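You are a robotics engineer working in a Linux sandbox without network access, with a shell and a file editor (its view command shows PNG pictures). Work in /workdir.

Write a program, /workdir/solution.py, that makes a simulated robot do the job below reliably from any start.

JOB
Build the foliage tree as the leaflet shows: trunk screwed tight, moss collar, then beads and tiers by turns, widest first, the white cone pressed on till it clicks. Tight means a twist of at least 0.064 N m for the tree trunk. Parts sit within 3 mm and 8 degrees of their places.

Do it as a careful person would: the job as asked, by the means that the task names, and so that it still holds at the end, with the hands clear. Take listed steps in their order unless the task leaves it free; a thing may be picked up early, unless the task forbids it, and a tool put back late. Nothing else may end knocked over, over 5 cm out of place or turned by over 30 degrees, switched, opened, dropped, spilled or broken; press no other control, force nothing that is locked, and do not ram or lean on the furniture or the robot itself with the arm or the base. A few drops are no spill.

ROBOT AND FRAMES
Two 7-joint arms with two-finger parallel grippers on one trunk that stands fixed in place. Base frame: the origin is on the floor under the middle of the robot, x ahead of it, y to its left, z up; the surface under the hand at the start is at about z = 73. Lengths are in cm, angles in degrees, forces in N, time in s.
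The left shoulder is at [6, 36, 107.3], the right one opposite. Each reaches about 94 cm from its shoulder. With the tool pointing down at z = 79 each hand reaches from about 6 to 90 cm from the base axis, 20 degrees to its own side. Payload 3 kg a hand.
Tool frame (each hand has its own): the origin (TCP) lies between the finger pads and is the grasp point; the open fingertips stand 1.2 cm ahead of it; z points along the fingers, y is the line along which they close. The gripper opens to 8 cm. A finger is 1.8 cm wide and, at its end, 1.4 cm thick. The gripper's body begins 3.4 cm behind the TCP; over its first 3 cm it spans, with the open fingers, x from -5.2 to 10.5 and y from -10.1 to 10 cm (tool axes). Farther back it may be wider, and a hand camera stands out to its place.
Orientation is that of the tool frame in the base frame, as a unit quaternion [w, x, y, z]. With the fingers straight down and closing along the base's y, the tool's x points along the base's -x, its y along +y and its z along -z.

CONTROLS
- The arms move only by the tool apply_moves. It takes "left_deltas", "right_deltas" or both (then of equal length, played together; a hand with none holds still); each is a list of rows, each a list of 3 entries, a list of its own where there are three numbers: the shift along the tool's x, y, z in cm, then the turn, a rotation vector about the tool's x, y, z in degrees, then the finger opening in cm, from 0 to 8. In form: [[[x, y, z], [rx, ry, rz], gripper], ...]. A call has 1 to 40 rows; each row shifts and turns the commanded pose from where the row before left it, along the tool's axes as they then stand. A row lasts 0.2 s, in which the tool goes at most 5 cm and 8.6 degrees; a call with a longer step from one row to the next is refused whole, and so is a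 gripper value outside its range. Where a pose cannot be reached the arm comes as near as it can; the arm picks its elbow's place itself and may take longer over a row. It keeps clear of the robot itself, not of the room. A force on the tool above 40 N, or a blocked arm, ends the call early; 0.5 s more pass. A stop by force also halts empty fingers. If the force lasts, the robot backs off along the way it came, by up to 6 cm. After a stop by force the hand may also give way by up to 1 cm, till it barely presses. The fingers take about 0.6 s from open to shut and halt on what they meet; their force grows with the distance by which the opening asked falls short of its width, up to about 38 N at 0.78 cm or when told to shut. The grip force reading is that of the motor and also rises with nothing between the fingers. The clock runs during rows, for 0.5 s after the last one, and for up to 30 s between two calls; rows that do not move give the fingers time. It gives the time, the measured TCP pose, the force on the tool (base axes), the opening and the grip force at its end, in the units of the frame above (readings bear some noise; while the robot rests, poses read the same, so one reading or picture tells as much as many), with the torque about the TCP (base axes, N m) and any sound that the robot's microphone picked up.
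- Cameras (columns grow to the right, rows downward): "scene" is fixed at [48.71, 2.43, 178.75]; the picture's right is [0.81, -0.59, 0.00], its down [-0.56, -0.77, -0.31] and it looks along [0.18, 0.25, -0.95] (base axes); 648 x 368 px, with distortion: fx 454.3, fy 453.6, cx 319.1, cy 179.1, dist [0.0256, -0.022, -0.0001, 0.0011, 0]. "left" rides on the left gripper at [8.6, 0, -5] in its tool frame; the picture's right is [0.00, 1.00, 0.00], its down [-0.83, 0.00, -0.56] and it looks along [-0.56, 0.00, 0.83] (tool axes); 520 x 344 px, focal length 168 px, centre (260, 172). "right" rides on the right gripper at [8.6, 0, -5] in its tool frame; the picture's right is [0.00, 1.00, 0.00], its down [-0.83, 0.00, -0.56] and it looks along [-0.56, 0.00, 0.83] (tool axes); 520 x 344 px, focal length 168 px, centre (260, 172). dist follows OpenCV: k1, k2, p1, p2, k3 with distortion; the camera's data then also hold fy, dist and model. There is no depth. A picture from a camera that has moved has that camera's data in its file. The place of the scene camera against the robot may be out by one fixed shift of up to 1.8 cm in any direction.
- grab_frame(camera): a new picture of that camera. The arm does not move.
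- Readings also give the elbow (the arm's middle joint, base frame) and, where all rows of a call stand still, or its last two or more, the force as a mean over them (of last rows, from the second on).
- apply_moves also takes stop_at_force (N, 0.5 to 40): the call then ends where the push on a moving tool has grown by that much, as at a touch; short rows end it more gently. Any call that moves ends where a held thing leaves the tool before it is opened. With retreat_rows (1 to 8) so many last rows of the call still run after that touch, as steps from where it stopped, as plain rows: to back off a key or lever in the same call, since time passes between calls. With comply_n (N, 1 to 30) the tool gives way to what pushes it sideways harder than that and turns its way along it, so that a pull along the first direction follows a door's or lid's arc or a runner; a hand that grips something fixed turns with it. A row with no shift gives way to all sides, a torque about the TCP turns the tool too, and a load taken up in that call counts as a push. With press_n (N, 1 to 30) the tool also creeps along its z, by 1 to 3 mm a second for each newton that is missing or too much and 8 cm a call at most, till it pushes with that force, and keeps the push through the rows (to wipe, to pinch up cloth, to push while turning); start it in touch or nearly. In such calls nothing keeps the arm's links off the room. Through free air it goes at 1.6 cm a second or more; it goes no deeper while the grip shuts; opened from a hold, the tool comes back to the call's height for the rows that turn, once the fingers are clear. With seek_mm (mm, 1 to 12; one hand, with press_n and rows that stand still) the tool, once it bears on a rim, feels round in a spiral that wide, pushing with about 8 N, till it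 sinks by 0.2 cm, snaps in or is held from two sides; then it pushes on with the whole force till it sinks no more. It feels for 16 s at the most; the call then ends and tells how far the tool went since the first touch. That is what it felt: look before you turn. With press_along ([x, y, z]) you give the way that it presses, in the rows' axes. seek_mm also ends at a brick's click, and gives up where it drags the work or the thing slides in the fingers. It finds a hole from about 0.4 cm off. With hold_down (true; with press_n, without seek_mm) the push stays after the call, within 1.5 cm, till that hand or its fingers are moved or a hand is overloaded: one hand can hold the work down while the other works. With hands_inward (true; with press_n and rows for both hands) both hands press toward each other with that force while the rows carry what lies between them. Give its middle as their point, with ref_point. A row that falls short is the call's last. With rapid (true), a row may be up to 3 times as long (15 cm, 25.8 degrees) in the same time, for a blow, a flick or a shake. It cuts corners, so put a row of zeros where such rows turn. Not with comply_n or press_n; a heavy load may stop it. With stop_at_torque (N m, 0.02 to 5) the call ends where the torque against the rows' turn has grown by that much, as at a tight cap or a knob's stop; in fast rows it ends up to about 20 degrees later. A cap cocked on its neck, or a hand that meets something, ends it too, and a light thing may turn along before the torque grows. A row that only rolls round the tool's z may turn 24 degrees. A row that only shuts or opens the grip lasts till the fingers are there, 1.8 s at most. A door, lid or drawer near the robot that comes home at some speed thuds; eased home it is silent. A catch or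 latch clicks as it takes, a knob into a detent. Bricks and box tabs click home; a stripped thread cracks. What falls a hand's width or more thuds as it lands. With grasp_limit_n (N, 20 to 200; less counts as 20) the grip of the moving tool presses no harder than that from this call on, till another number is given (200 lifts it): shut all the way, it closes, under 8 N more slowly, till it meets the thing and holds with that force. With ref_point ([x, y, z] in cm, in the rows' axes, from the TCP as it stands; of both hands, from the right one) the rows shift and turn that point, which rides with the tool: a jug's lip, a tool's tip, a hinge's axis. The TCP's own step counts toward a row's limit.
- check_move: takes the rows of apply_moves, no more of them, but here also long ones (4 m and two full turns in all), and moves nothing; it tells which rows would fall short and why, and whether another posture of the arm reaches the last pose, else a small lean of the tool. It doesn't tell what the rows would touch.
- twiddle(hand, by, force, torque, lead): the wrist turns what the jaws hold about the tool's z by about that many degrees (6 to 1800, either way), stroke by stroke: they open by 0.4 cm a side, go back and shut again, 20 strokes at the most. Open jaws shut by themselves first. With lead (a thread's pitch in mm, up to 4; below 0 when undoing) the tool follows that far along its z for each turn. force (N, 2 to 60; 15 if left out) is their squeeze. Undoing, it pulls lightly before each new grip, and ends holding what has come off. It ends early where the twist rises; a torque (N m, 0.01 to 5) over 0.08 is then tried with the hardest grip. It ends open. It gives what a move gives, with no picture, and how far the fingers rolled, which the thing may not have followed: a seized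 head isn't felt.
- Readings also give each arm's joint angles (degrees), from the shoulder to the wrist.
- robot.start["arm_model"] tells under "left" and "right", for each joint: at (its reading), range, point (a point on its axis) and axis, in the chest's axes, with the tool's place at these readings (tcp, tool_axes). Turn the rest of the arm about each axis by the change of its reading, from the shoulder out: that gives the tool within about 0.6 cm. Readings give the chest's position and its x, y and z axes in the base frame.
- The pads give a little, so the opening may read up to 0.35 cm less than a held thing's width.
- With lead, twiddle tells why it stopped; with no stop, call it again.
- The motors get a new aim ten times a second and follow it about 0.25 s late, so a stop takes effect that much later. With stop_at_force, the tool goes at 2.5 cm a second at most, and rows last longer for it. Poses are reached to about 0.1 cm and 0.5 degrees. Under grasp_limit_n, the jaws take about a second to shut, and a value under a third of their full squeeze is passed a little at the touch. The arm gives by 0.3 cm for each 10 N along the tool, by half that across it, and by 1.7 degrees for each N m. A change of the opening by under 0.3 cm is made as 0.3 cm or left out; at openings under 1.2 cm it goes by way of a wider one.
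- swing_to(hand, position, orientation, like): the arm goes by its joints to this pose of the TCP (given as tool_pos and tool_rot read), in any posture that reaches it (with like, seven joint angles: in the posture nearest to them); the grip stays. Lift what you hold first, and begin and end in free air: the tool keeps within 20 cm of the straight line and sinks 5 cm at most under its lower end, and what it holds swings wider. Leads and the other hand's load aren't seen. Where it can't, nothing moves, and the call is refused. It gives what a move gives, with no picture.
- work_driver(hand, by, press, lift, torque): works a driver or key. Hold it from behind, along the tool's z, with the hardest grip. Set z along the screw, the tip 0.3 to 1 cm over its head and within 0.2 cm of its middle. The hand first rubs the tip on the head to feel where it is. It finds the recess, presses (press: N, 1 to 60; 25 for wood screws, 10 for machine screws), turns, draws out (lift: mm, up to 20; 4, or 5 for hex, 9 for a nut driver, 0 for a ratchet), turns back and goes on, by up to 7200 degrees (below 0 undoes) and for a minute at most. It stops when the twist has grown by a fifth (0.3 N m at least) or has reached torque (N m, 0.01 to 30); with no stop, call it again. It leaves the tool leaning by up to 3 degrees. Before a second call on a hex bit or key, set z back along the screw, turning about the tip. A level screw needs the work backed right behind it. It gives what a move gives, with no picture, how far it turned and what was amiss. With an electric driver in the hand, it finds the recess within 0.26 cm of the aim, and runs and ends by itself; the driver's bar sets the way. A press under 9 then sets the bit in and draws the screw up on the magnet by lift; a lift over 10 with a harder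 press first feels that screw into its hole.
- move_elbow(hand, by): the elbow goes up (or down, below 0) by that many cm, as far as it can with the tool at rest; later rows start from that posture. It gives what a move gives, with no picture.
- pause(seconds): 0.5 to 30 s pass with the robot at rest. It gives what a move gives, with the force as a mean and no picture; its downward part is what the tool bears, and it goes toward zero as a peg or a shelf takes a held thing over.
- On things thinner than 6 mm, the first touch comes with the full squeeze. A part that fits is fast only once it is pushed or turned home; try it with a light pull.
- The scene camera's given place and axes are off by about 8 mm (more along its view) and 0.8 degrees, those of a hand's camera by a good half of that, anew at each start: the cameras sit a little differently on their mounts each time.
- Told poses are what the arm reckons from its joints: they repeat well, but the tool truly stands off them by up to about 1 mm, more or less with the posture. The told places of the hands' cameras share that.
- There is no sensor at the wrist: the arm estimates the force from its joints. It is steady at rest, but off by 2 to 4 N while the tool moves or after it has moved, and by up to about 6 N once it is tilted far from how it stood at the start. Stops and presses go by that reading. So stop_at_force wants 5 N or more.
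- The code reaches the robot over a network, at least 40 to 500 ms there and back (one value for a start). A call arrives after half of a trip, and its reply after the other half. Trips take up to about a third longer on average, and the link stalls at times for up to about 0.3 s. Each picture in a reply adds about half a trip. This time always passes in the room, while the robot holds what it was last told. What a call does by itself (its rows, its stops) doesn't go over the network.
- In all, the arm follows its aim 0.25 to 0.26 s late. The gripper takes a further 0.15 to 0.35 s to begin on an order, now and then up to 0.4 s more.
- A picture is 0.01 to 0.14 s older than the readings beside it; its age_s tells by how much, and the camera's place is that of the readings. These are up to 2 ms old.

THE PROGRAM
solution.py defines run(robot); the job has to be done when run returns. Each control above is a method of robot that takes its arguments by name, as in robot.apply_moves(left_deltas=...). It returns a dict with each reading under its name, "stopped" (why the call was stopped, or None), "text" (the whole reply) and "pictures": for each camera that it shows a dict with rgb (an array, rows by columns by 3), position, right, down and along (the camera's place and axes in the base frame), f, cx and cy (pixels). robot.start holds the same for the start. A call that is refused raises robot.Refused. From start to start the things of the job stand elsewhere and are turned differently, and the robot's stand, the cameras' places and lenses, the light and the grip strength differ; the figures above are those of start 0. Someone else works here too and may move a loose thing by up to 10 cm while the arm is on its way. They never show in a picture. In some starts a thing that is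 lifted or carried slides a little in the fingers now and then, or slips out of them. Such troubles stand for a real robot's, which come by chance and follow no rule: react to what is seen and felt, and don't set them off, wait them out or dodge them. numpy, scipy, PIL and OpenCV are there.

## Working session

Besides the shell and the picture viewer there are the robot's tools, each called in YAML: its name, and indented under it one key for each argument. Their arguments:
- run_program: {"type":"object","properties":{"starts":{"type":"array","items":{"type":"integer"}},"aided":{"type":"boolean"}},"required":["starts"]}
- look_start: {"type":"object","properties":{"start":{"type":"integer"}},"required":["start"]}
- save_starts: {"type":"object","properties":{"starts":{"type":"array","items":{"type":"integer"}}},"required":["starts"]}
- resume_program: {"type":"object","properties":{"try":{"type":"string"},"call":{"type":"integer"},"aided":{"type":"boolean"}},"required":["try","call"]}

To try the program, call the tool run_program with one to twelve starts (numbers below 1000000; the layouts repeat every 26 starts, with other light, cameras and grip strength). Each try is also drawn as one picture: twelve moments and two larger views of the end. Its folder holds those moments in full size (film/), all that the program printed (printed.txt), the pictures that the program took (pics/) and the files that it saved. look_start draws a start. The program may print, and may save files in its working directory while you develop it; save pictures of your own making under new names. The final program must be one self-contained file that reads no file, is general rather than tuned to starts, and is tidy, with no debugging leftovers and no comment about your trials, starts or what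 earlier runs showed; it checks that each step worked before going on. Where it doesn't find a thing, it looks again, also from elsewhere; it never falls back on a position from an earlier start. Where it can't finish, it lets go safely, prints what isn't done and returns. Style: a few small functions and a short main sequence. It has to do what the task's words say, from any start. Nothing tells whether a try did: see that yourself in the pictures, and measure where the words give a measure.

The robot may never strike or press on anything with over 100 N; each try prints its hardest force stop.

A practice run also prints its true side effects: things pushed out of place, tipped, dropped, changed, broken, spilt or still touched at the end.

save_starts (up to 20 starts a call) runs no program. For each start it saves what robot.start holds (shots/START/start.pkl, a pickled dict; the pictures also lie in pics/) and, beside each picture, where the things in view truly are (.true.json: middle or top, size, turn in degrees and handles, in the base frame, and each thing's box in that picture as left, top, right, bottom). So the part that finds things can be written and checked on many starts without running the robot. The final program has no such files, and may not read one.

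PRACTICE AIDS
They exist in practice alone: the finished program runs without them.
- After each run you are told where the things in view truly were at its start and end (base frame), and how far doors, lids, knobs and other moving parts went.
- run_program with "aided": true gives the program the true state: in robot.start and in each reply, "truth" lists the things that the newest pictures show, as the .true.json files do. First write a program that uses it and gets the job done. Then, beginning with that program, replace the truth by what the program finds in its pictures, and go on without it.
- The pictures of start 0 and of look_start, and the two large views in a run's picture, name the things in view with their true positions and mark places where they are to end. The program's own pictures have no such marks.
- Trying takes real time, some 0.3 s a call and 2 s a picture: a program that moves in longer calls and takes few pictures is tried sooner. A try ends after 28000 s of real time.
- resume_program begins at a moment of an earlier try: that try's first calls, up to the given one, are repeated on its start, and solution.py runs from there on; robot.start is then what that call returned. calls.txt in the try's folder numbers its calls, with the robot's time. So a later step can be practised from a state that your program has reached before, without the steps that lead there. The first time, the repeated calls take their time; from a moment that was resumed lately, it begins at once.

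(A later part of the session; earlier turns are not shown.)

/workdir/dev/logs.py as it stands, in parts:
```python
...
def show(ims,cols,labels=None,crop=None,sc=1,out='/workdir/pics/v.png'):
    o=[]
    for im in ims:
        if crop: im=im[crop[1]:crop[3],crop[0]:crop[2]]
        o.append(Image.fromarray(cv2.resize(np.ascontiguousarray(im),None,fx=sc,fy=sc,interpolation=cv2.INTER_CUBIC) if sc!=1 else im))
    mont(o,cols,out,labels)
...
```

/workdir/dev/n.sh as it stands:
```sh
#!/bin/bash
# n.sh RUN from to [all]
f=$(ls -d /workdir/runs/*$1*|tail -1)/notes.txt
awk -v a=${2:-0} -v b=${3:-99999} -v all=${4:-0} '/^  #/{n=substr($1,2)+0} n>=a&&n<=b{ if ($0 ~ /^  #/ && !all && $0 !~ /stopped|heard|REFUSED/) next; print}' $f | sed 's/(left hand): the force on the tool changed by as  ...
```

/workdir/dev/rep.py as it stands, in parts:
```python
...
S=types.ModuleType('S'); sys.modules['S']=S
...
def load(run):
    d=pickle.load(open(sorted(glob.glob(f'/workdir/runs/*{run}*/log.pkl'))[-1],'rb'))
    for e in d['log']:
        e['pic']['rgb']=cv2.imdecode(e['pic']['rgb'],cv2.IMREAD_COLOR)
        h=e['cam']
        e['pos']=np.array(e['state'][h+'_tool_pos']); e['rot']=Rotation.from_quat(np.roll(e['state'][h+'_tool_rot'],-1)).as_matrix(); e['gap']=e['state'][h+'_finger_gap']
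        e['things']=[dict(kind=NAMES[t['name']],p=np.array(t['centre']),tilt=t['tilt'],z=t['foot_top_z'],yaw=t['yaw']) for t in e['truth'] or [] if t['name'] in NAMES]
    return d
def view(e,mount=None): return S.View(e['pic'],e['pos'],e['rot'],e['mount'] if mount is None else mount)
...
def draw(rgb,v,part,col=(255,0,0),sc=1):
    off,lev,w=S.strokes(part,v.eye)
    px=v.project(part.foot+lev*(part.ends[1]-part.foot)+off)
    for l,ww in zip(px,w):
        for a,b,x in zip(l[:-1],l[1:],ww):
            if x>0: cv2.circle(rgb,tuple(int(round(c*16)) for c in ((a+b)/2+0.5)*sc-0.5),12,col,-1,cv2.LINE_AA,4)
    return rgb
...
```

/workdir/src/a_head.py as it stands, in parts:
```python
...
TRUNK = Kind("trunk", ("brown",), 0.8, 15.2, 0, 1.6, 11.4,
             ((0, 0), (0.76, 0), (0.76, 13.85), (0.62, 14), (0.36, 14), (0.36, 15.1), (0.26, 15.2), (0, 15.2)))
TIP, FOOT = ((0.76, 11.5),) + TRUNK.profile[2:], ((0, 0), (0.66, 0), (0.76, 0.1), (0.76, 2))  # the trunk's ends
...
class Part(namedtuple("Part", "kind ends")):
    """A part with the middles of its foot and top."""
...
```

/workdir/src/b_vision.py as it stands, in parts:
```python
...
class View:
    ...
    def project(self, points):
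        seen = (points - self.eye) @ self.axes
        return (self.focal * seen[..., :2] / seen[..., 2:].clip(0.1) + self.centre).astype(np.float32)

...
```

```bash
cd /workdir && W=210 dev/n.sh 018_start118 780 905 1 | grep -v "pause" | cut -c1-190
```

```text
  #780 1576s apply tch/mount_part/touch_off [67.72, 26.33, 95.5] gap 2.48 F [0.0, -0.6, 1.1] stopped in row 13 touch
  #782 1578s apply tch/mount_part/touch_off [67.71, 26.32, 96.01] gap 2.48 F [0.1, -1.1, -1.9] q [8, 16, 2, 117, -3, 37, -169] 
TOUCHED narrowest tier slid 0.05 [67.69 26.32 93.82]
  #783 1579s apply fetch/mount_part/lower [67.66, 27.52, 96.15] gap 2.48 F [-0.2, -1.5, -0.2] q [7, 16, 1, 118, -3, 37, -170] 
  #785 1584s apply fetch/mount_part/lower [67.69, 27.5, 93.13] gap 2.48 F [-0.6, 0.7, 0.1] q [7, 19, 1, 118, -4, 33, -169] 
LOWERED narrowest tier [67.68 27.51 90.94] goal [67.64 27.5  90.91]
  #786 1585s apply fetch/release [67.69, 27.5, 93.12] gap 4.39 F [-0.8, 1.0, 0.1] q [7, 19, 1, 118, -4, 33, -169] 
  #787 1586s apply fetch/release [67.69, 27.55, 99.08] gap 4.39 F [1.0, -0.8, -1.7] q [6, 13, 2, 116, -3, 41, -170] 
  #788 1588s apply inspect/look_closely [67.69, 27.56, 103.18] gap 7.99 F [-0.7, -1.4, 0.4] q [6, 10, 2, 114, -3, 46, -170] 
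  #789 1589s swing inspect/look_closely [66.61, 31.56, 103.16] gap 7.99 F [0.0, 2.3, 1.1] q [3, 6, 1, 122, -2, 38, -174] 
  #790 1592s apply inspect/look_closely [66.59, 31.4, 97.11] gap 7.99 F [-1.6, -1.0, 1.2] q [3, 11, 1, 124, -2, 29, -174] 
  #793 1597s apply inspect/look_closely [66.6, 23.48, 97.14] gap 7.99 F [-1.8, 1.2, -0.8] q [9, 13, 3, 122, -8, 31, -162] 
FIT inspect/sight_trunk trunk pic138 score 0.58 foot [67.17 27.72 78.11] moved [-0.47  0.22  0.  ] axis [0. 0. 1.] err [-0.53  0.22] top 0.01 tilt 0
INSPECTED done 12 base [67.17 27.72]
  #796 1599s apply survey/look_down [66.64, 23.5, 103.1] gap 7.99 F [0.5, -2.0, -1.0] q [8, 8, 4, 119, -6, 38, -164] 
  #797 1600s swing survey/look_down [61.98, 27.39, 103.14] gap 7.99 F [1.1, 1.1, -1.3] q [7, -3, 1, 140, -17, 14, -157] 
  #800 1604s swing survey/look_down [62.0, 49.51, 103.12] gap 7.99 F [0.2, 1.6, 0.9] q [-1, -2, -12, 138, 2, 13, -183] 
  #803 1607s swing survey/look_down [62.0, 5.09, 103.14] gap 7.99 F [0.8, 1.5, -0.5] q [18, 9, 12, 121, -36, 28, -121] 
SURVEY done=12 pic141 widest ti(67.7,27.7):0.62 white con(71.0,-5.8):0.58
  #806 1611s swing examine/look_closely [69.99, -1.75, 103.13] gap 7.99 F [-1.5, -0.6, 1.3] q [35, 30, -4, 86, -8, 52, -144] 
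  #807 1620s apply examine/look_closely [69.83, -1.84, 82.17] gap 7.99 F [-1.6, -0.3, 1.0] q [35, 47, -4, 89, -9, 31, -141] 
  #810 1625s apply examine/look_closely [69.98, -9.81, 82.17] gap 7.99 F [-0.8, 0.6, -0.4] q [39, 56, -4, 73, -10, 39, -136] 
FIT examine white cone pic143 score 0.65 foot [71.01 -6.22 74.11] moved [ 0.01 -0.46  0.  ] axis [0. 0. 1.] err [ 0.01 -0.02] top 0.01 tilt 0
EXAMINED white cone [71.01 -6.22 74.11] [0. 0. 1.] err [ 0.01 -0.02] top 0.01 tilt 0
CHOOSE white cone [71.01 -6.22 74.11] -> [67.17 27.72 92.11] room 5.4 z [ 0.33  0.07 -0.94] q [  31.   37.    6.   75.  -22.   56. -122.]
  #813 1628s apply fetch/take [70.0, -9.81, 103.09] gap 7.99 F [-1.3, 1.2, -0.6] q [39, 40, -2, 69, -9, 59, -139] 
  #814 1629s swing fetch/take [71.0, -6.24, 103.06] gap 7.99 F [-1.1, 0.4, 0.0] q [31, 37, 7, 75, -23, 56, -121] 
  #815 1639s apply fetch/take [71.0, -6.26, 80.27] gap 7.99 F [-1.3, 0.5, 1.9] q [32, 55, 4, 77, -29, 36, -112] 
FIT fetch/take white cone pic144 score 0.62 foot [70.98 -6.23 74.11] moved [-0.02 -0.01  0.  ] axis [0. 0. 1.] err [-0.02 -0.03] top 0.01 tilt 0
  #818 1642s apply fetch/take [70.97, -6.3, 76.97] gap 3.65 F [-1.6, 0.3, 1.8] q [32, 59, 3, 75, -30, 35, -111] 
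  #820 1645s apply fetch/take [71.01, -6.28, 75.76] gap 3.65 F [-1.3, -0.6, 2.2] q [32, 61, 3, 74, -30, 34, -111] 
  #821 1646s apply fetch/take [71.01, -6.28, 75.76] gap 1.94 F [-1.3, -0.3, 2.0] q [32, 61, 3, 74, -30, 34, -111] 
  #822 1648s apply fetch/mount_part/carry [70.99, -6.27, 103.16] gap 1.94 F [0.2, -0.5, 1.9] q [30, 37, 8, 75, -23, 57, -121] 
  #823 1650s swing fetch/mount_part/carry [67.19, 27.82, 103.15] gap 1.94 F [-1.8, -0.1, 0.7] q [12, 6, -4, 123, -5, 31, -168] 
  #824 1653s apply fetch/mount_part/carry [67.15, 26.79, 96.9] gap 1.94 F [-1.0, -0.5, 0.7] q [12, 12, -3, 126, -6, 23, -166] 
  #826 1655s apply fetch/mount_part/carry [67.18, 26.87, 97.0] gap 1.94 F [0.4, -0.4, 0.3] q [12, 12, -3, 126, -6, 23, -166] 
  #828 1660s apply tch/mount_part/touch_off [67.2, 26.85, 94.9] gap 1.94 F [-0.8, -0.1, -0.3] stopped in row 14 touch
  #830 1662s apply tch/mount_part/touch_off [67.21, 26.86, 95.46] gap 1.94 F [0.0, 0.0, -0.8] q [12, 14, -3, 126, -7, 21, -165] 
TOUCHED white cone slid -0.06 [67.19 26.86 93.87]
  #831 1662s apply fetch/mount_part/lower [67.15, 27.74, 95.48] gap 1.94 F [-0.1, -0.8, 0.0] q [11, 14, -3, 126, -6, 21, -166] 
  #833 1665s apply fetch/mount_part/lower [67.19, 27.72, 94.88] gap 1.94 F [1.3, -0.3, 1.7] stopped in row 6 touchh
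  #834 1666s apply fetch/mount_part/lower [67.27, 27.75, 95.33] gap 1.94 F [0.4, 0.5, 1.1] q [10, 14, -3, 126, -6, 20, -166] 
  #836 1669s apply fetch/mount_part/lower [67.3, 27.71, 94.9] gap 1.94 F [-1.5, 0.7, 1.9] stopped in row 4 touchh
  #837 1669s apply fetch/mount_part/lower [67.26, 27.85, 95.3] gap 1.94 F [-0.6, 1.1, -0.2] q [10, 14, -3, 126, -6, 20, -166] 
  #839 1672s apply fetch/mount_part/lower [67.31, 27.84, 94.9] gap 1.94 F [-0.3, 1.4, 1.3] stopped in row 4 touchh
  #840 1673s apply fetch/mount_part/lower [67.03, 27.91, 95.35] gap 1.94 F [-0.1, 0.5, 0.2] q [10, 14, -2, 126, -6, 21, -167] 
  #842 1674s apply fetch/mount_part/lower [67.04, 27.9, 95.31] gap 1.94 F [-0.6, -0.7, -0.3] q [10, 14, -2, 126, -6, 21, -167] 
  #844 1677s apply fetch/mount_part/lower [67.12, 27.83, 94.89] gap 1.94 F [-1.0, -1.0, 1.6] stopped in row 5 touchh
  #845 1678s apply fetch/mount_part/lower [67.0, 27.72, 95.27] gap 1.94 F [-1.0, 1.6, -0.5] q [10, 14, -2, 127, -6, 20, -166] 
  #847 1681s apply fetch/mount_part/lower [67.02, 27.7, 94.9] gap 1.94 F [-0.7, -0.5, 1.0] stopped in row 5 touchh
  #848 1681s apply fetch/mount_part/lower [67.04, 27.61, 95.26] gap 1.94 F [0.0, 0.5, 0.4] q [10, 14, -2, 126, -7, 20, -165] 
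  #850 1684s apply fetch/mount_part/lower [67.08, 27.57, 94.89] gap 1.94 F [0.3, -1.6, 0.8] stopped in row 5 touchh
  #851 1685s apply fetch/mount_part/lower [67.23, 27.68, 95.26] gap 1.94 F [0.5, -0.5, -1.8] q [10, 14, -2, 126, -6, 21, -166] 
  #853 1687s apply fetch/mount_part/lower [67.23, 27.51, 95.28] gap 1.94 F [-0.9, 0.4, -1.3] q [10, 14, -2, 126, -6, 21, -166] 
  #855 1689s apply fetch/mount_part/lower [67.27, 27.49, 94.89] gap 1.94 F [-1.2, 0.1, 0.9] stopped in row 5 touchh
  #856 1690s apply fetch/mount_part/lower [67.51, 27.76, 95.24] gap 1.94 F [-1.5, 0.0, -1.3] q [9, 14, -2, 126, -6, 21, -166] 
  #858 1693s apply fetch/mount_part/lower [67.51, 27.68, 94.81] gap 1.94 F [-0.7, -0.5, 0.7] stopped in row 5 touchh
  #859 1693s apply fetch/mount_part/lower [67.35, 27.98, 95.24] gap 1.94 F [-0.7, -0.4, 0.2] q [9, 14, -2, 126, -7, 21, -166] 
  #861 1695s apply fetch/mount_part/lower [67.47, 27.98, 95.21] gap 1.94 F [-0.6, 0.2, 0.5] q [9, 14, -2, 126, -7, 21, -166] 
  #863 1698s apply fetch/mount_part/lower [67.46, 27.9, 94.91] gap 1.94 F [1.4, 0.8, -1.4] stopped in row 5 touchh
  #864 1699s apply fetch/mount_part/lower [67.29, 28.07, 95.24] gap 1.94 F [-0.2, -0.1, 0.2] q [9, 14, -2, 126, -7, 21, -166] 
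  #866 1701s apply fetch/mount_part/lower [67.3, 28.05, 94.88] gap 1.94 F [-0.8, 2.3, 0.8] stopped in row 6 touchh
  #867 1702s apply fetch/mount_part/lower [67.0, 28.0, 95.26] gap 1.94 F [-0.9, 0.3, -0.2] q [9, 14, -2, 126, -7, 21, -166] 
  #869 1705s apply fetch/mount_part/lower [66.99, 27.96, 94.9] gap 1.94 F [-1.4, 0.8, -0.3] stopped in row 5 touchh
  #870 1706s apply fetch/mount_part/lower [66.87, 27.96, 95.29] gap 1.94 F [-1.0, 0.0, -0.9] q [9, 13, -1, 126, -7, 21, -166] 
  #872 1707s apply fetch/mount_part/lower [66.89, 27.76, 95.3] gap 1.94 F [-1.1, 0.8, -0.3] q [9, 14, -1, 126, -7, 21, -166] 
  #874 1710s apply fetch/mount_part/lower [66.89, 27.78, 94.9] gap 1.94 F [-1.9, 0.3, 0.7] stopped in row 5 touchh
  #875 1711s apply fetch/mount_part/lower [66.88, 27.59, 95.33] gap 1.94 F [-0.3, 0.3, 0.4] q [9, 13, -1, 127, -8, 21, -165] 
  #877 1714s apply fetch/mount_part/lower [66.93, 27.59, 94.9] gap 1.94 F [0.4, 0.1, 1.0] stopped in row 6 touchh
  #878 1714s apply fetch/mount_part/lower [66.93, 27.48, 95.29] gap 1.94 F [1.0, 0.1, 0.9] q [9, 14, -1, 127, -8, 20, -165] 
  #880 1716s apply fetch/mount_part/lower [67.04, 27.37, 95.29] gap 1.94 F [-0.2, 0.4, 1.0] q [9, 14, -1, 126, -8, 20, -165] 
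  #882 1719s apply fetch/mount_part/lower [67.09, 27.35, 94.91] gap 1.94 F [0.6, 1.3, 3.0] stopped in row 5 touchh
  #883 1719s apply fetch/mount_part/lower [67.17, 27.45, 95.3] gap 1.94 F [0.9, 0.2, -0.2] q [9, 14, -1, 126, -7, 20, -165] 
  #885 1722s apply fetch/mount_part/lower [67.2, 27.44, 94.91] gap 1.94 F [0.3, 0.8, 1.1] stopped in row 5 touchh
  #886 1723s apply fetch/mount_part/lower [67.44, 27.49, 95.29] gap 1.94 F [-0.8, 2.0, 0.6] q [9, 14, -1, 126, -8, 21, -165] 
  #888 1726s apply fetch/mount_part/lower [67.51, 27.5, 94.63] gap 1.94 F [1.9, -0.5, -0.4] stopped in row 6 touchh
PRINT Setback: the white cone does not go on
  #889 1727s apply recover/set_down/carry [67.39, 27.53, 103.13] gap 1.94 F [-1.5, 1.0, -0.7] q [7, 7, 1, 123, -6, 31, -167] 
  #890 1730s swing recover/set_down/carry [71.0, -6.12, 103.11] gap 1.94 F [0.5, 0.2, -1.4] q [30, 33, 4, 83, -1, 44, -182] 
  #891 1740s apply recover/set_down/carry [71.05, -6.34, 80.22] gap 1.94 F [-1.5, 0.9, 0.5] q [30, 54, 4, 84, -4, 22, -181] 
  #893 1742s apply recover/set_down/carry [71.03, -6.27, 80.2] gap 1.94 F [-1.1, 0.5, 0.2] q [30, 54, 4, 84, -4, 22, -181] 
  #895 1747s apply recover/set_down [71.11, -6.26, 75.88] gap 1.94 F [-2.1, 0.6, -0.6] q [31, 59, 2, 81, -2, 20, -182] 
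  #896 1748s apply recover/set_down/release [71.11, -6.26, 75.88] gap 3.55 F [-2.1, 0.8, -0.4] q [31, 59, 2, 81, -2, 20, -182] 
  #897 1749s apply recover/set_down/release [71.06, -6.27, 81.78] gap 3.55 F [-2.5, 0.1, -2.5] q [30, 52, 3, 85, -4, 23, -181] 
  #898 1751s apply recover/release [71.09, -6.27, 81.82] gap 7.99 F [-3.6, -0.1, -1.3] q [30, 52, 4, 85, -4, 23, -181] 
  #899 1752s apply recover/release [70.99, -6.23, 87.78] gap 7.99 F [-0.8, 1.6, -1.3] q [30, 45, 3, 87, -2, 28, -182] 
  #900 1754s apply free_tip/straddle [71.08, -6.28, 103.09] gap 7.99 F [-1.2, 1.7, -1.7] q [30, 33, 3, 83, -1, 44, -182] 
  #901 1755s swing free_tip/straddle [67.13, 27.74, 103.15] gap 7.99 F [-1.0, -1.3, 1.2] q [9, 14, -2, 106, 1, 60, -173] 
  #902 1758s apply free_tip/straddle [67.17, 27.71, 98.5] gap 4.3 F [1.4, 1.9, 0.6] q [9, 17, -2, 109, 0, 54, -172] 
  #904 1763s apply free_tip/straddle [67.25, 27.77, 94.01] gap 4.3 F [-2.4, -2.7, -0.3] stopped in row 15 touch
  #905 1764s apply free_tip [67.25, 27.72, 94.02] gap 1.22 F [-1.3, -4.2, -0.8] q [9, 20, -1, 111, 0, 48, -172] 
```

```bash
cd /workdir && W=210 dev/n.sh 018_start117 168 190 1 | cut -c1-190; echo; W=210 dev/n.sh 018_start115 128 240 1 | grep -v pause | cut -c1-190; grep -h SURVEY runs/018_start117/notes.txt | sed -n 5,8p | grep -o "white con.*"
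```

```text
  #168 397s apply relocate/take [85.41, 30.62, 80.08] gap 8.01 F [1.3, -0.4, -0.6] q [10, 66, -8, 56, -3, 55, -111] 
  #169 398s pause relocate/take [85.4, 30.61, 80.04] gap 8.01 F [1.3, -0.6, -1.0] q [10, 66, -8, 56, -3, 55, -111] 
FIT relocate/take white cone pic36 score 0.66 foot [85.38 30.59 74.03] moved [-0.03  0.02  0.  ] axis [0. 0. 1.] err [-0.02  0.09] top -0.07 tilt 0
  #171 400s apply relocate/take [85.36, 30.63, 76.78] gap 3.67 F [0.6, 0.0, -0.6] q [9, 70, -7, 53, -3, 53, -111] 
  #172 402s pause relocate/take [85.37, 30.62, 76.8] gap 3.67 F [0.7, -0.2, -0.6] q [9, 70, -7, 53, -3, 53, -111] 
  #173 403s apply relocate/take [85.37, 30.65, 75.62] gap 3.67 F [0.4, -0.7, -0.2] q [9, 72, -7, 52, -3, 53, -111] 
  #174 405s apply relocate/take [85.37, 30.65, 75.59] gap 2.0 F [0.7, -0.4, -0.7] q [9, 72, -7, 52, -3, 53, -111] 
  #175 407s apply relocate/set_down/carry [85.28, 30.74, 102.88] gap 2.0 F [0.4, -1.2, -2.6] q [8, 52, -6, 46, -5, 78, -114] 
  #176 409s swing relocate/set_down/carry [66.26, -7.25, 102.99] gap 2.0 F [1.0, -0.7, -0.6] q [42, 40, -6, 66, -6, 75, -81] 
  #177 419s apply relocate/set_down/carry [66.31, -7.16, 80.14] gap 2.0 F [-0.3, -0.7, 0.1] q [40, 55, -4, 73, -8, 53, -78] 
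  #178 420s pause relocate/set_down/carry [66.3, -7.16, 80.13] gap 2.0 F [-0.3, -0.8, 0.2] q [40, 55, -4, 74, -8, 53, -78] 
  #179 424s apply relocate/set_down [66.34, -7.1, 75.61] gap 2.0 F [0.3, -1.2, -0.2] q [41, 61, -6, 71, -6, 50, -78] 
  #180 426s apply elocate/set_down/release [66.34, -7.11, 75.62] gap 3.48 F [0.2, -1.1, -0.2] q [41, 61, -6, 71, -6, 50, -78] 
  #181 427s apply elocate/set_down/release [66.36, -7.14, 81.58] gap 3.48 F [0.4, -0.2, -1.4] q [41, 54, -6, 74, -6, 54, -78] 
  #182 429s apply survey/look_down [66.29, -7.22, 103.03] gap 8.01 F [1.1, -0.6, -0.2] q [41, 40, -4, 66, -8, 75, -81] 
  #183 432s swing survey/look_down [63.22, 27.76, 103.0] gap 8.01 F [0.0, -1.0, -0.7] q [15, -1, -7, 138, -16, 14, -158] 
  #184 434s pause survey/look_down [63.24, 27.75, 103.01] gap 8.01 F [-0.5, -0.8, -0.7] q [15, -1, -7, 138, -15, 14, -159] 
  #186 437s swing survey/look_down [63.33, 50.42, 103.04] gap 8.01 F [-1.3, -0.4, -2.0] q [4, 1, -18, 136, 4, 14, -186] 
  #187 438s pause survey/look_down [63.32, 50.42, 103.04] gap 8.01 F [-1.4, -0.3, -1.9] q [4, 1, -18, 136, 4, 14, -186] 
  #189 441s swing survey/look_down [63.25, 5.04, 103.05] gap 8.01 F [-0.5, -0.9, -0.9] q [16, 11, 14, 119, -36, 28, -122] 
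  #190 443s pause survey/look_down [63.25, 5.06, 103.05] gap 8.01 F [-0.7, -1.3, -0.6] q [16, 11, 14, 119, -36, 28, -122] 
FIT survey/find_trunk trunk pic39 score 0.61 foot [67.75 15.86 74.03] moved [-0.11 -0.01  0.  ] axis [0. 0. 1.] err [ 0.05 -0.14] top 0.03 tilt 0
SURVEY done=0 pic39 base(67.9,27.9):0.86 trunk(67.9,15.9):0.61 widest ti(82.6,57.6):0.53 wide tier(83.6,-2.6):0.66 middle ti(81.6,11.9):0.46 narrow ti(85.4,37.1):0.56 narrowest(69.4,49.9):0.

  #128 270s apply relocate/take [86.17, 31.5, 103.0] gap 7.99 F [0.2, 0.4, 0.5] q [2, 42, 2, 66, -3, 56, -176] 
  #129 277s swing relocate/take [87.17, 35.53, 103.13] gap 7.99 F [-1.5, 2.8, 0.7] q [-12, 41, 12, 75, 34, 44, 107] 
  #130 287s apply relocate/take [87.14, 35.49, 80.31] gap 7.99 F [-1.0, 2.3, 1.1] q [-13, 62, 16, 71, 40, 30, 92] 
FIT relocate/take bead pic29 score 0.53 foot [87.14 35.53 74.1 ] moved [-0.03 -0.01  0.  ] axis [0. 0. 1.] err [-0.06 -0.07] top -0.00 tilt 0
  #133 290s apply relocate/take [87.15, 35.5, 77.01] gap 4.19 F [-0.1, 1.6, 1.9] q [-13, 66, 16, 68, 40, 30, 90] 
  #135 293s apply relocate/take [87.2, 35.57, 75.71] gap 4.19 F [-1.9, 2.2, 2.7] q [-13, 68, 16, 66, 40, 29, 90] 
  #136 294s apply relocate/take [87.2, 35.6, 75.71] gap 2.47 F [-1.2, 2.4, 2.4] q [-13, 68, 16, 66, 40, 29, 89] 
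  #137 296s apply relocate/set_down/carry [87.22, 35.57, 103.07] gap 2.47 F [-0.7, 2.3, -0.2] q [-13, 41, 12, 75, 34, 45, 106] 
  #138 swing_to REFUSED it found no way there; nothing moved
  #139 297s apply relocate/set_down/carry [87.2, 35.53, 103.1] gap 2.47 F [-0.6, 2.6, 1.2] q [-13, 41, 13, 75, 34, 45, 106] 
  #140 300s apply relocate/set_down/carry [44.03, 41.85, 108.28] gap 2.47 F [0.9, 1.6, 0.3] q [-30, -37, 7, 157, 52, 58, 79] 
  #141 swing_to REFUSED it found no way there; nothing moved
PRINT Setback: it found no way there; nothing moved
  #142 304s swing recover/set_down/carry [87.17, 35.57, 103.1] gap 2.32 F [-1.2, 1.7, 0.8] q [-14, 41, 13, 75, 34, 45, 106] 
  #143 307s apply recover/set_down/carry [87.13, 35.49, 95.39] gap 0.0 F [-0.4, 3.1, 2.5] q [-14, 46, 14, 77, 36, 38, 101] heard: thud | stopped in row 3 (left hand): the held thing left the
  #144 316s apply recover [87.11, 35.52, 75.59] gap 0.0 F [-0.8, 3.0, 1.3] q [-13, 68, 17, 67, 39, 29, 90] 
  #145 316s apply recover [87.11, 35.52, 75.59] gap 0.0 F [-0.4, 3.6, 1.8] stopped in row 2 touchh
  #146 318s apply recover/release [87.11, 35.52, 75.59] gap 4.0 F [-0.3, 3.3, 1.7] q [-13, 68, 17, 67, 39, 29, 90] 
  #147 319s apply recover/release [87.13, 35.48, 81.57] gap 4.0 F [-0.8, 3.4, 0.8] q [-13, 60, 16, 72, 40, 30, 92] 
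  #148 321s apply survey/look_down [87.09, 35.46, 103.05] gap 7.99 F [-0.9, 2.4, 0.7] q [-12, 40, 11, 75, 35, 45, 106] 
  #149 328s swing survey/look_down [64.39, 26.87, 103.13] gap 7.99 F [0.5, 2.9, 1.2] q [8, 1, 0, 135, -16, 15, -158] 
  #152 331s swing survey/look_down [64.37, 42.61, 103.06] gap 7.99 F [-1.3, 1.3, 2.5] q [0, 0, -7, 136, -10, 14, -166] 
  #155 334s swing survey/look_down [64.41, 11.0, 103.07] gap 7.99 F [-0.6, 3.5, 1.5] q [10, 8, 14, 123, -34, 24, -129] 
FIT survey/find_trunk trunk pic32 score 0.60 foot [67.64 15.9  74.1 ] moved [-0.1   0.14  0.  ] axis [0. 0. 1.] err [-0.06 -0.1 ] top 0.10 tilt 0
SURVEY done=0 pic32 base(67.7,27.5):0.88 trunk(67.7,15.8):0.55 widest ti(82.2,57.0):0.54 wide tier(83.2,-3.0):0.62 middle ti(81.5,11.3):0.51 narrow ti(79.5,42.3):0.35 narrowest(69.2,49.8):0.
  #158 341s swing examine/look_closely [83.31, 33.19, 103.11] gap 7.99 F [-0.7, 0.5, -0.1] q [1, 35, 2, 78, -2, 52, -177] 
  #159 351s apply examine/look_closely [83.07, 33.28, 82.17] gap 7.99 F [0.2, 1.0, 1.8] q [1, 51, 1, 82, -3, 31, -176] 
  #162 356s apply examine/look_closely [83.22, 25.36, 82.16] gap 7.99 F [-0.1, 1.6, 1.0] q [7, 53, 1, 79, -5, 33, -168] 
FIT examine white cone pic34 score 0.38 foot [84.25 28.97 74.1 ] moved [ 0.01 -0.29  0.  ] axis [0. 0. 1.] err [0.25 1.17] top 1.70 tilt 95
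FIT examine white cone pic34 score 0.59 foot [83.36 28.57 72.66] moved [-0.88 -0.69 -1.44] axis [0.31 0.19 0.93] err [0.02 1.17] top -0.03 tilt 95
FIT examine white cone pic34 score 0.36 foot [84.39 28.4  75.32] moved [ 0.05 -0.27  0.17] axis [-0.28  0.94 -0.2 ] err [-0.19  2.57] top -1.28 tilt 95
FIT examine white cone pic34 score 0.33 foot [84.55 28.13 75.18] moved [-0.07 -0.67  0.03] axis [-0.44  0.8  -0.4 ] err [-0.38  2.01] top -1.42 tilt 95
FIT examine white cone pic34 score 0.40 foot [84.52 29.02 74.9 ] moved [-0.28 -0.03 -0.25] axis [-0.94  0.07 -0.32] err [-1.46  1.37] top -1.70 tilt 95
FIT examine white cone pic34 score 0.41 foot [84.63 29.1  75.  ] moved [-0.2  -0.27 -0.15] axis [-0.94 -0.06 -0.34] err [-1.34  1.18] top -1.60 tilt 95
FIT examine white cone pic34 score 0.45 foot [84.68 29.24 75.07] moved [-0.02 -0.4  -0.08] axis [-0.44 -0.82 -0.37] err [-0.24 -0.28] top -1.53 tilt 95
FIT examine white cone pic34 score 0.64 foot [84.23 29.84 75.19] moved [-0.22  0.01  0.04] axis [-0.11 -0.99 -0.05] err [-0.   -0.05] top -1.41 tilt 95
FIT examine white cone pic34 score 0.63 foot [84.07 29.84 74.9 ] moved [-0.06 -0.01 -0.25] axis [-0.05 -1.    0.04] err [-0.04 -0.06] top -1.55 tilt 95
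FIT examine white cone pic34 score 0.39 foot [83.41 29.39 75.23] moved [-0.44 -0.33  0.08] axis [ 0.39 -0.85  0.35] err [ 0.23 -0.2 ] top 0.08 tilt 95
FIT examine white cone pic34 score 0.35 foot [82.62 28.4  72.36] moved [-1.06 -1.07 -2.79] axis [ 0.92 -0.01  0.39] err [0.55 0.58] top -2.62 tilt 95
FIT examine white cone pic34 score 0.35 foot [82.99 28.83 74.02] moved [-0.66 -0.33 -1.13] axis [0.97 0.15 0.19] err [1.02 1.35] top -1.78 tilt 95
FIT examine white cone pic34 score 0.31 foot [83.77 29.03 74.77] moved [-0.01  0.16 -0.38] axis [0.84 0.37 0.39] err [1.54 2.02] top -0.18 tilt 95
FIT examine white cone pic34 score 0.38 foot [83.97 28.68 75.  ] moved [-0.07 -0.02 -0.15] axis [0.32 0.92 0.23] err [0.64 2.81] top -0.62 tilt 95
EXAMINED white cone [84.23 29.84 75.15] [-0.11 -0.99  0.  ] err [-0.   -0.05] top -1.45 tilt 95
CHOOSE white cone [84.23 29.84 75.15] -> [66.12 -3.26 75.15] room 1.7 z [ 0.02  0.17 -0.98] q [  9.  56.  -6.  39.  -5.  85. -90.]
  #165 360s apply relocate/take [83.23, 25.28, 103.03] gap 7.99 F [-0.3, 1.1, 0.6] q [7, 37, 2, 75, -4, 54, -170] 
  #166 362s swing relocate/take [84.2, 29.78, 103.07] gap 7.99 F [1.8, 0.6, 0.6] q [10, 55, -6, 40, -4, 85, -90] 
  #167 372s apply relocate/take [84.19, 29.83, 80.18] gap 7.99 F [1.4, 0.2, 1.6] q [9, 66, -5, 53, -6, 61, -86] 
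FIT relocate/take white cone pic35 score 0.72 foot [84.25 29.91 75.15] moved [0.03 0.07 0.  ] axis [-0.11 -0.99  0.  ] err [0.03 0.02] top -1.45 tilt 95
  #170 375s apply relocate/take [84.25, 29.78, 76.91] gap 3.74 F [0.5, 0.4, 2.4] q [9, 70, -5, 51, -6, 59, -86] 
  #172 378s apply relocate/take [84.25, 29.8, 75.68] gap 3.74 F [1.3, 0.2, 0.9] q [9, 72, -5, 50, -6, 58, -86] 
  #173 379s apply relocate/take [84.25, 29.79, 75.68] gap 1.91 F [1.4, 0.1, 0.8] q [9, 72, -5, 50, -6, 58, -86] 
  #174 381s apply relocate/set_down/carry [84.34, 29.86, 103.12] gap 1.91 F [0.7, 1.2, 1.0] q [9, 56, -4, 39, -7, 85, -89] 
  #175 384s swing relocate/set_down/carry [66.01, -3.19, 103.13] gap 1.91 F [1.4, 1.0, 0.6] q [30, 26, 3, 90, -2, 53, -179] 
  #176 394s apply relocate/set_down/carry [66.14, -3.17, 80.2] gap 1.91 F [1.5, 1.0, 0.9] q [31, 46, 2, 94, -2, 30, -179] 
  #178 395s apply relocate/set_down/carry [66.02, -3.21, 80.18] gap 1.91 F [2.3, 0.8, 0.6] q [31, 46, 2, 94, -2, 30, -179] 
  #180 400s apply relocate/set_down [66.05, -3.26, 75.76] gap 1.91 F [-0.3, 1.8, 1.6] q [31, 52, 2, 92, -3, 27, -178] 
  #181 402s apply elocate/set_down/release [66.06, -3.26, 75.77] gap 3.49 F [-0.2, 2.0, 1.6] q [31, 52, 2, 92, -3, 27, -178] 
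  #182 403s apply elocate/set_down/release [66.03, -3.21, 81.68] gap 3.49 F [0.5, 2.1, 0.2] q [31, 44, 2, 95, -2, 31, -179] 
  #183 404s apply survey/look_down [66.0, -3.2, 103.11] gap 7.97 F [0.5, 0.6, -0.1] q [30, 26, 3, 91, -2, 52, -179] 
  #184 407s swing survey/look_down [61.36, 26.9, 103.12] gap 7.97 F [-0.3, 1.4, 0.9] q [18, -4, -10, 140, -20, 14, -155] 
  #187 410s swing survey/look_down [61.39, 48.61, 103.11] gap 7.97 F [-0.6, -0.2, 0.8] q [-1, -3, -12, 140, 1, 13, -182] 
  #190 413s swing survey/look_down [61.37, 5.24, 103.14] gap 7.97 F [0.2, 2.1, 1.2] q [16, 8, 14, 122, -37, 28, -120] 
FIT survey/find_trunk trunk pic38 score 0.60 foot [67.68 15.82 74.1 ] moved [-0.06  0.31  0.  ] axis [0. 0. 1.] err [-0.02 -0.18] top 0.10 tilt 0
SURVEY done=0 pic38 base(67.7,27.5):0.89 trunk(67.7,15.5):0.59 widest ti(82.5,57.3):0.54 wide tier(83.2,-3.0):0.64 middle ti(81.5,11.5):0.50 narrow ti(79.2,42.3):0.36 narrowest(69.2,49.8):0.
  #193 419s swing examine/look_closely [66.7, 19.84, 103.1] gap 7.97 F [-0.9, 1.1, 0.3] q [18, 10, -3, 117, -6, 40, -160] 
  #194 424s apply examine/look_closely [66.62, 19.78, 93.16] gap 7.97 F [-0.7, 1.5, 1.5] q [17, 18, -2, 121, -7, 26, -158] 
  #197 428s apply examine/look_closely [66.6, 11.86, 93.15] gap 7.97 F [-0.7, 2.0, 1.1] q [25, 22, -3, 115, -9, 29, -151] 
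FIT examine trunk pic40 score 0.67 foot [67.61 16.01 74.1 ] moved [-0.06  0.18  0.  ] axis [0. 0. 1.] err [-0.09  0.01] top 0.10 tilt 0
EXAMINED trunk [67.61 16.01 74.1 ] [0. 0. 1.] err [-0.09  0.01] top 0.10 tilt 0
CHOOSE trunk [67.61 16.01 74.1 ] -> [67.74 27.51 78.1 ] room 11.7 z [ 0.  0. -1.] q [  18.   19.   -0.   99.   -0.   62. -174.]
  #200 431s apply fetch/take [66.57, 11.81, 103.02] gap 7.97 F [0.2, 1.5, 0.4] q [24, 14, -2, 111, -8, 42, -152] 
  #201 432s swing fetch/take [67.62, 16.0, 103.14] gap 7.97 F [0.2, -0.7, 0.0] q [18, 19, 0, 99, 0, 62, -174] 
  #202 436s apply fetch/take [67.56, 16.03, 93.67] gap 7.97 F [1.4, -0.4, 1.3] q [17, 25, 1, 104, -1, 50, -174] 
FIT fetch/take trunk pic41 score 0.78 foot [67.65 15.98 74.1 ] moved [ 0.03 -0.02  0.  ] axis [0. 0. 1.] err [-0.05 -0.02] top 0.10 tilt 0
  #205 440s apply fetch/take [67.63, 16.0, 89.64] gap 3.2 F [1.5, -0.2, 2.1] q [17, 29, 1, 104, -1, 47, -173] 
  #207 443s apply fetch/take [67.66, 16.0, 86.65] gap 3.2 F [0.5, 1.3, 0.9] q [18, 32, 0, 105, 0, 44, -174] 
  #208 444s apply fetch/take [67.65, 15.98, 86.64] gap 1.51 F [1.4, 1.2, 1.0] q [18, 32, 0, 105, -1, 44, -174] 
  #209 446s apply fetch/stand_trunk/carry [67.69, 16.07, 103.06] gap 1.51 F [0.6, -0.8, -0.7] q [16, 19, 2, 98, -1, 63, -174] 
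  #210 447s swing fetch/stand_trunk/carry [67.7, 27.58, 103.08] gap 1.51 F [1.2, -0.1, 0.5] q [9, 15, -2, 105, 1, 60, -173] 
  #211 452s apply fetch/stand_trunk/carry [67.73, 24.47, 94.1] gap 1.51 F [0.7, 0.9, -0.2] q [11, 22, 0, 108, 0, 50, -170] 
  #213 457s apply ch/stand_trunk/touch_off [67.79, 24.47, 90.64] gap 1.51 F [1.2, 0.0, 1.3] stopped in row 20 touch
  #215 460s apply ch/stand_trunk/touch_off [67.75, 24.42, 92.84] gap 1.51 F [2.4, 0.1, -0.8] q [10, 23, 0, 109, 0, 48, -170] 
TOUCHED trunk slid 0.00 [67.75 24.39 80.3 ]
FIT fetch/stand_trunk trunk pic42 score 0.76 foot [67.66 24.32 80.27] moved [-0.07 -0.07  0.  ] axis [0.01 0.01 1.  ] err [-0.1  -0.02] top 0.07 tilt 0
FIT fetch/stand_trunk base pic42 score 0.47 foot [67.56 27.4  74.1 ] moved [-0.18 -0.11  0.  ] axis [0. 0. 1.] err [-0.14 -0.1 ] top -1.40 tilt 0
  #218 463s apply fetch/stand_trunk/lower [67.59, 27.49, 92.72] gap 1.51 F [0.6, -0.7, 0.6] q [8, 22, 0, 111, 0, 47, -172] 
  #220 465s apply fetch/stand_trunk/lower [67.51, 27.4, 92.59] gap 1.51 F [1.2, 0.3, 0.5] q [8, 22, 0, 111, 0, 47, -172] 
  #222 468s apply fetch/stand_trunk/lower [67.62, 27.43, 91.07] gap 1.51 F [3.1, 2.0, 1.7] stopped in row 10 touch
LOWERED trunk [67.6  27.41 78.53] goal [67.56 27.4  78.1 ]
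  #223 470s apply fetch/release [67.51, 27.35, 91.08] gap 3.02 F [0.7, 0.7, 1.7] q [8, 24, 0, 111, 0, 45, -172] 
  #224 470s apply fetch/release [67.51, 27.4, 97.08] gap 3.02 F [0.4, -0.3, -0.1] q [7, 18, 1, 109, -1, 52, -172] 
  #225 471s apply survey/look_down [67.5, 27.34, 103.05] gap 7.99 F [1.6, 0.6, -0.8] q [7, 15, 1, 105, -1, 60, -172] 
  #226 473s swing survey/look_down [61.34, 26.92, 103.09] gap 7.99 F [-0.4, 1.4, 0.7] q [9, -4, 0, 141, -17, 14, -156] 
  #229 477s swing survey/look_down [61.49, 48.44, 103.11] gap 7.99 F [-1.6, 1.3, -0.1] q [-13, -3, 0, 140, 2, 13, -182] 
  #232 481s swing survey/look_down [61.42, 5.3, 103.07] gap 7.99 F [-1.2, 2.0, 0.6] q [12, 9, 18, 122, -38, 28, -120] 
FIT survey/find_trunk trunk pic45 score 0.72 foot [67.68 27.48 78.4 ] moved [-0.31 -0.28  0.  ] axis [0. 0. 1.] err [-0.02 -0.02] top -0.10 tilt 0
SURVEY done=0 pic45 base(67.7,27.5):0.82 trunk(68.0,27.8):0.55 widest ti(82.5,57.3):0.54 wide tier(83.2,-3.0):0.63 middle ti(81.2,11.5):0.50 narrow ti(79.5,42.3):0.36 narrowest(69.2,50.0):0.
  #235 488s swing screw_trunk/look_closely [66.72, 31.47, 103.07] gap 7.99 F [0.0, 1.6, 1.0] q [-2, 6, 6, 122, -3, 37, -174] 
  #236 491s apply screw_trunk/look_closely [66.65, 31.49, 97.61] gap 7.99 F [0.1, 1.3, 1.2] q [4, 11, 0, 124, -2, 30, -174] 
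  #239 496s apply screw_trunk/look_closely [66.72, 23.5, 97.53] gap 7.99 F [-0.4, 1.7, -0.6] q [10, 13, 2, 122, -7, 31, -163] 
FIT screw_trunk/sight_trunk trunk pic47 score 0.70 foot [67.59 27.47 78.1 ] moved [-0.15 -0.04  0.  ] axis [0. 0. 1.] err [-0.11 -0.03] top -0.40 tilt 0
white con(85.1,30.6):0.57
white con(66.4,-6.6):0.44
white con(66.4,-6.6):0.44
white con(66.4,-6.6):0.43
```

```bash
cd /workdir/dev && cat > t23.py <<'E'
from rep import *
ims=[]
for run in ['018_start117','018_start118','018_start113','018_start114']:
    d=load(run); L=d['log']
    for f in d['fits']:
        e=L[f['pic']]
        if 'sight' in f['tag'] and e['done']==11:
            for x in L[f['pic']-1:f['pic']+1]:
                p=S.Part(S.TRUNK._replace(profile=S.TIP[1:]),f['ends']); v=view(x)
                im=cv2.resize(x['pic']['rgb'],None,fx=5,fy=5,interpolation=cv2.INTER_CUBIC); raw=im.copy(); draw(im,v,p,(255,0,0),5)
                c=(v.project(p.ends[1]-S.UP)*5).astype(int); ims+= [raw[c[1]-140:c[1]+140,c[0]-140:c[0]+140],im[c[1]-140:c[1]+140,c[0]-140:c[0]+140]]
            break
show(ims,4)
E
python t23.py
```

```text
(no output)
```

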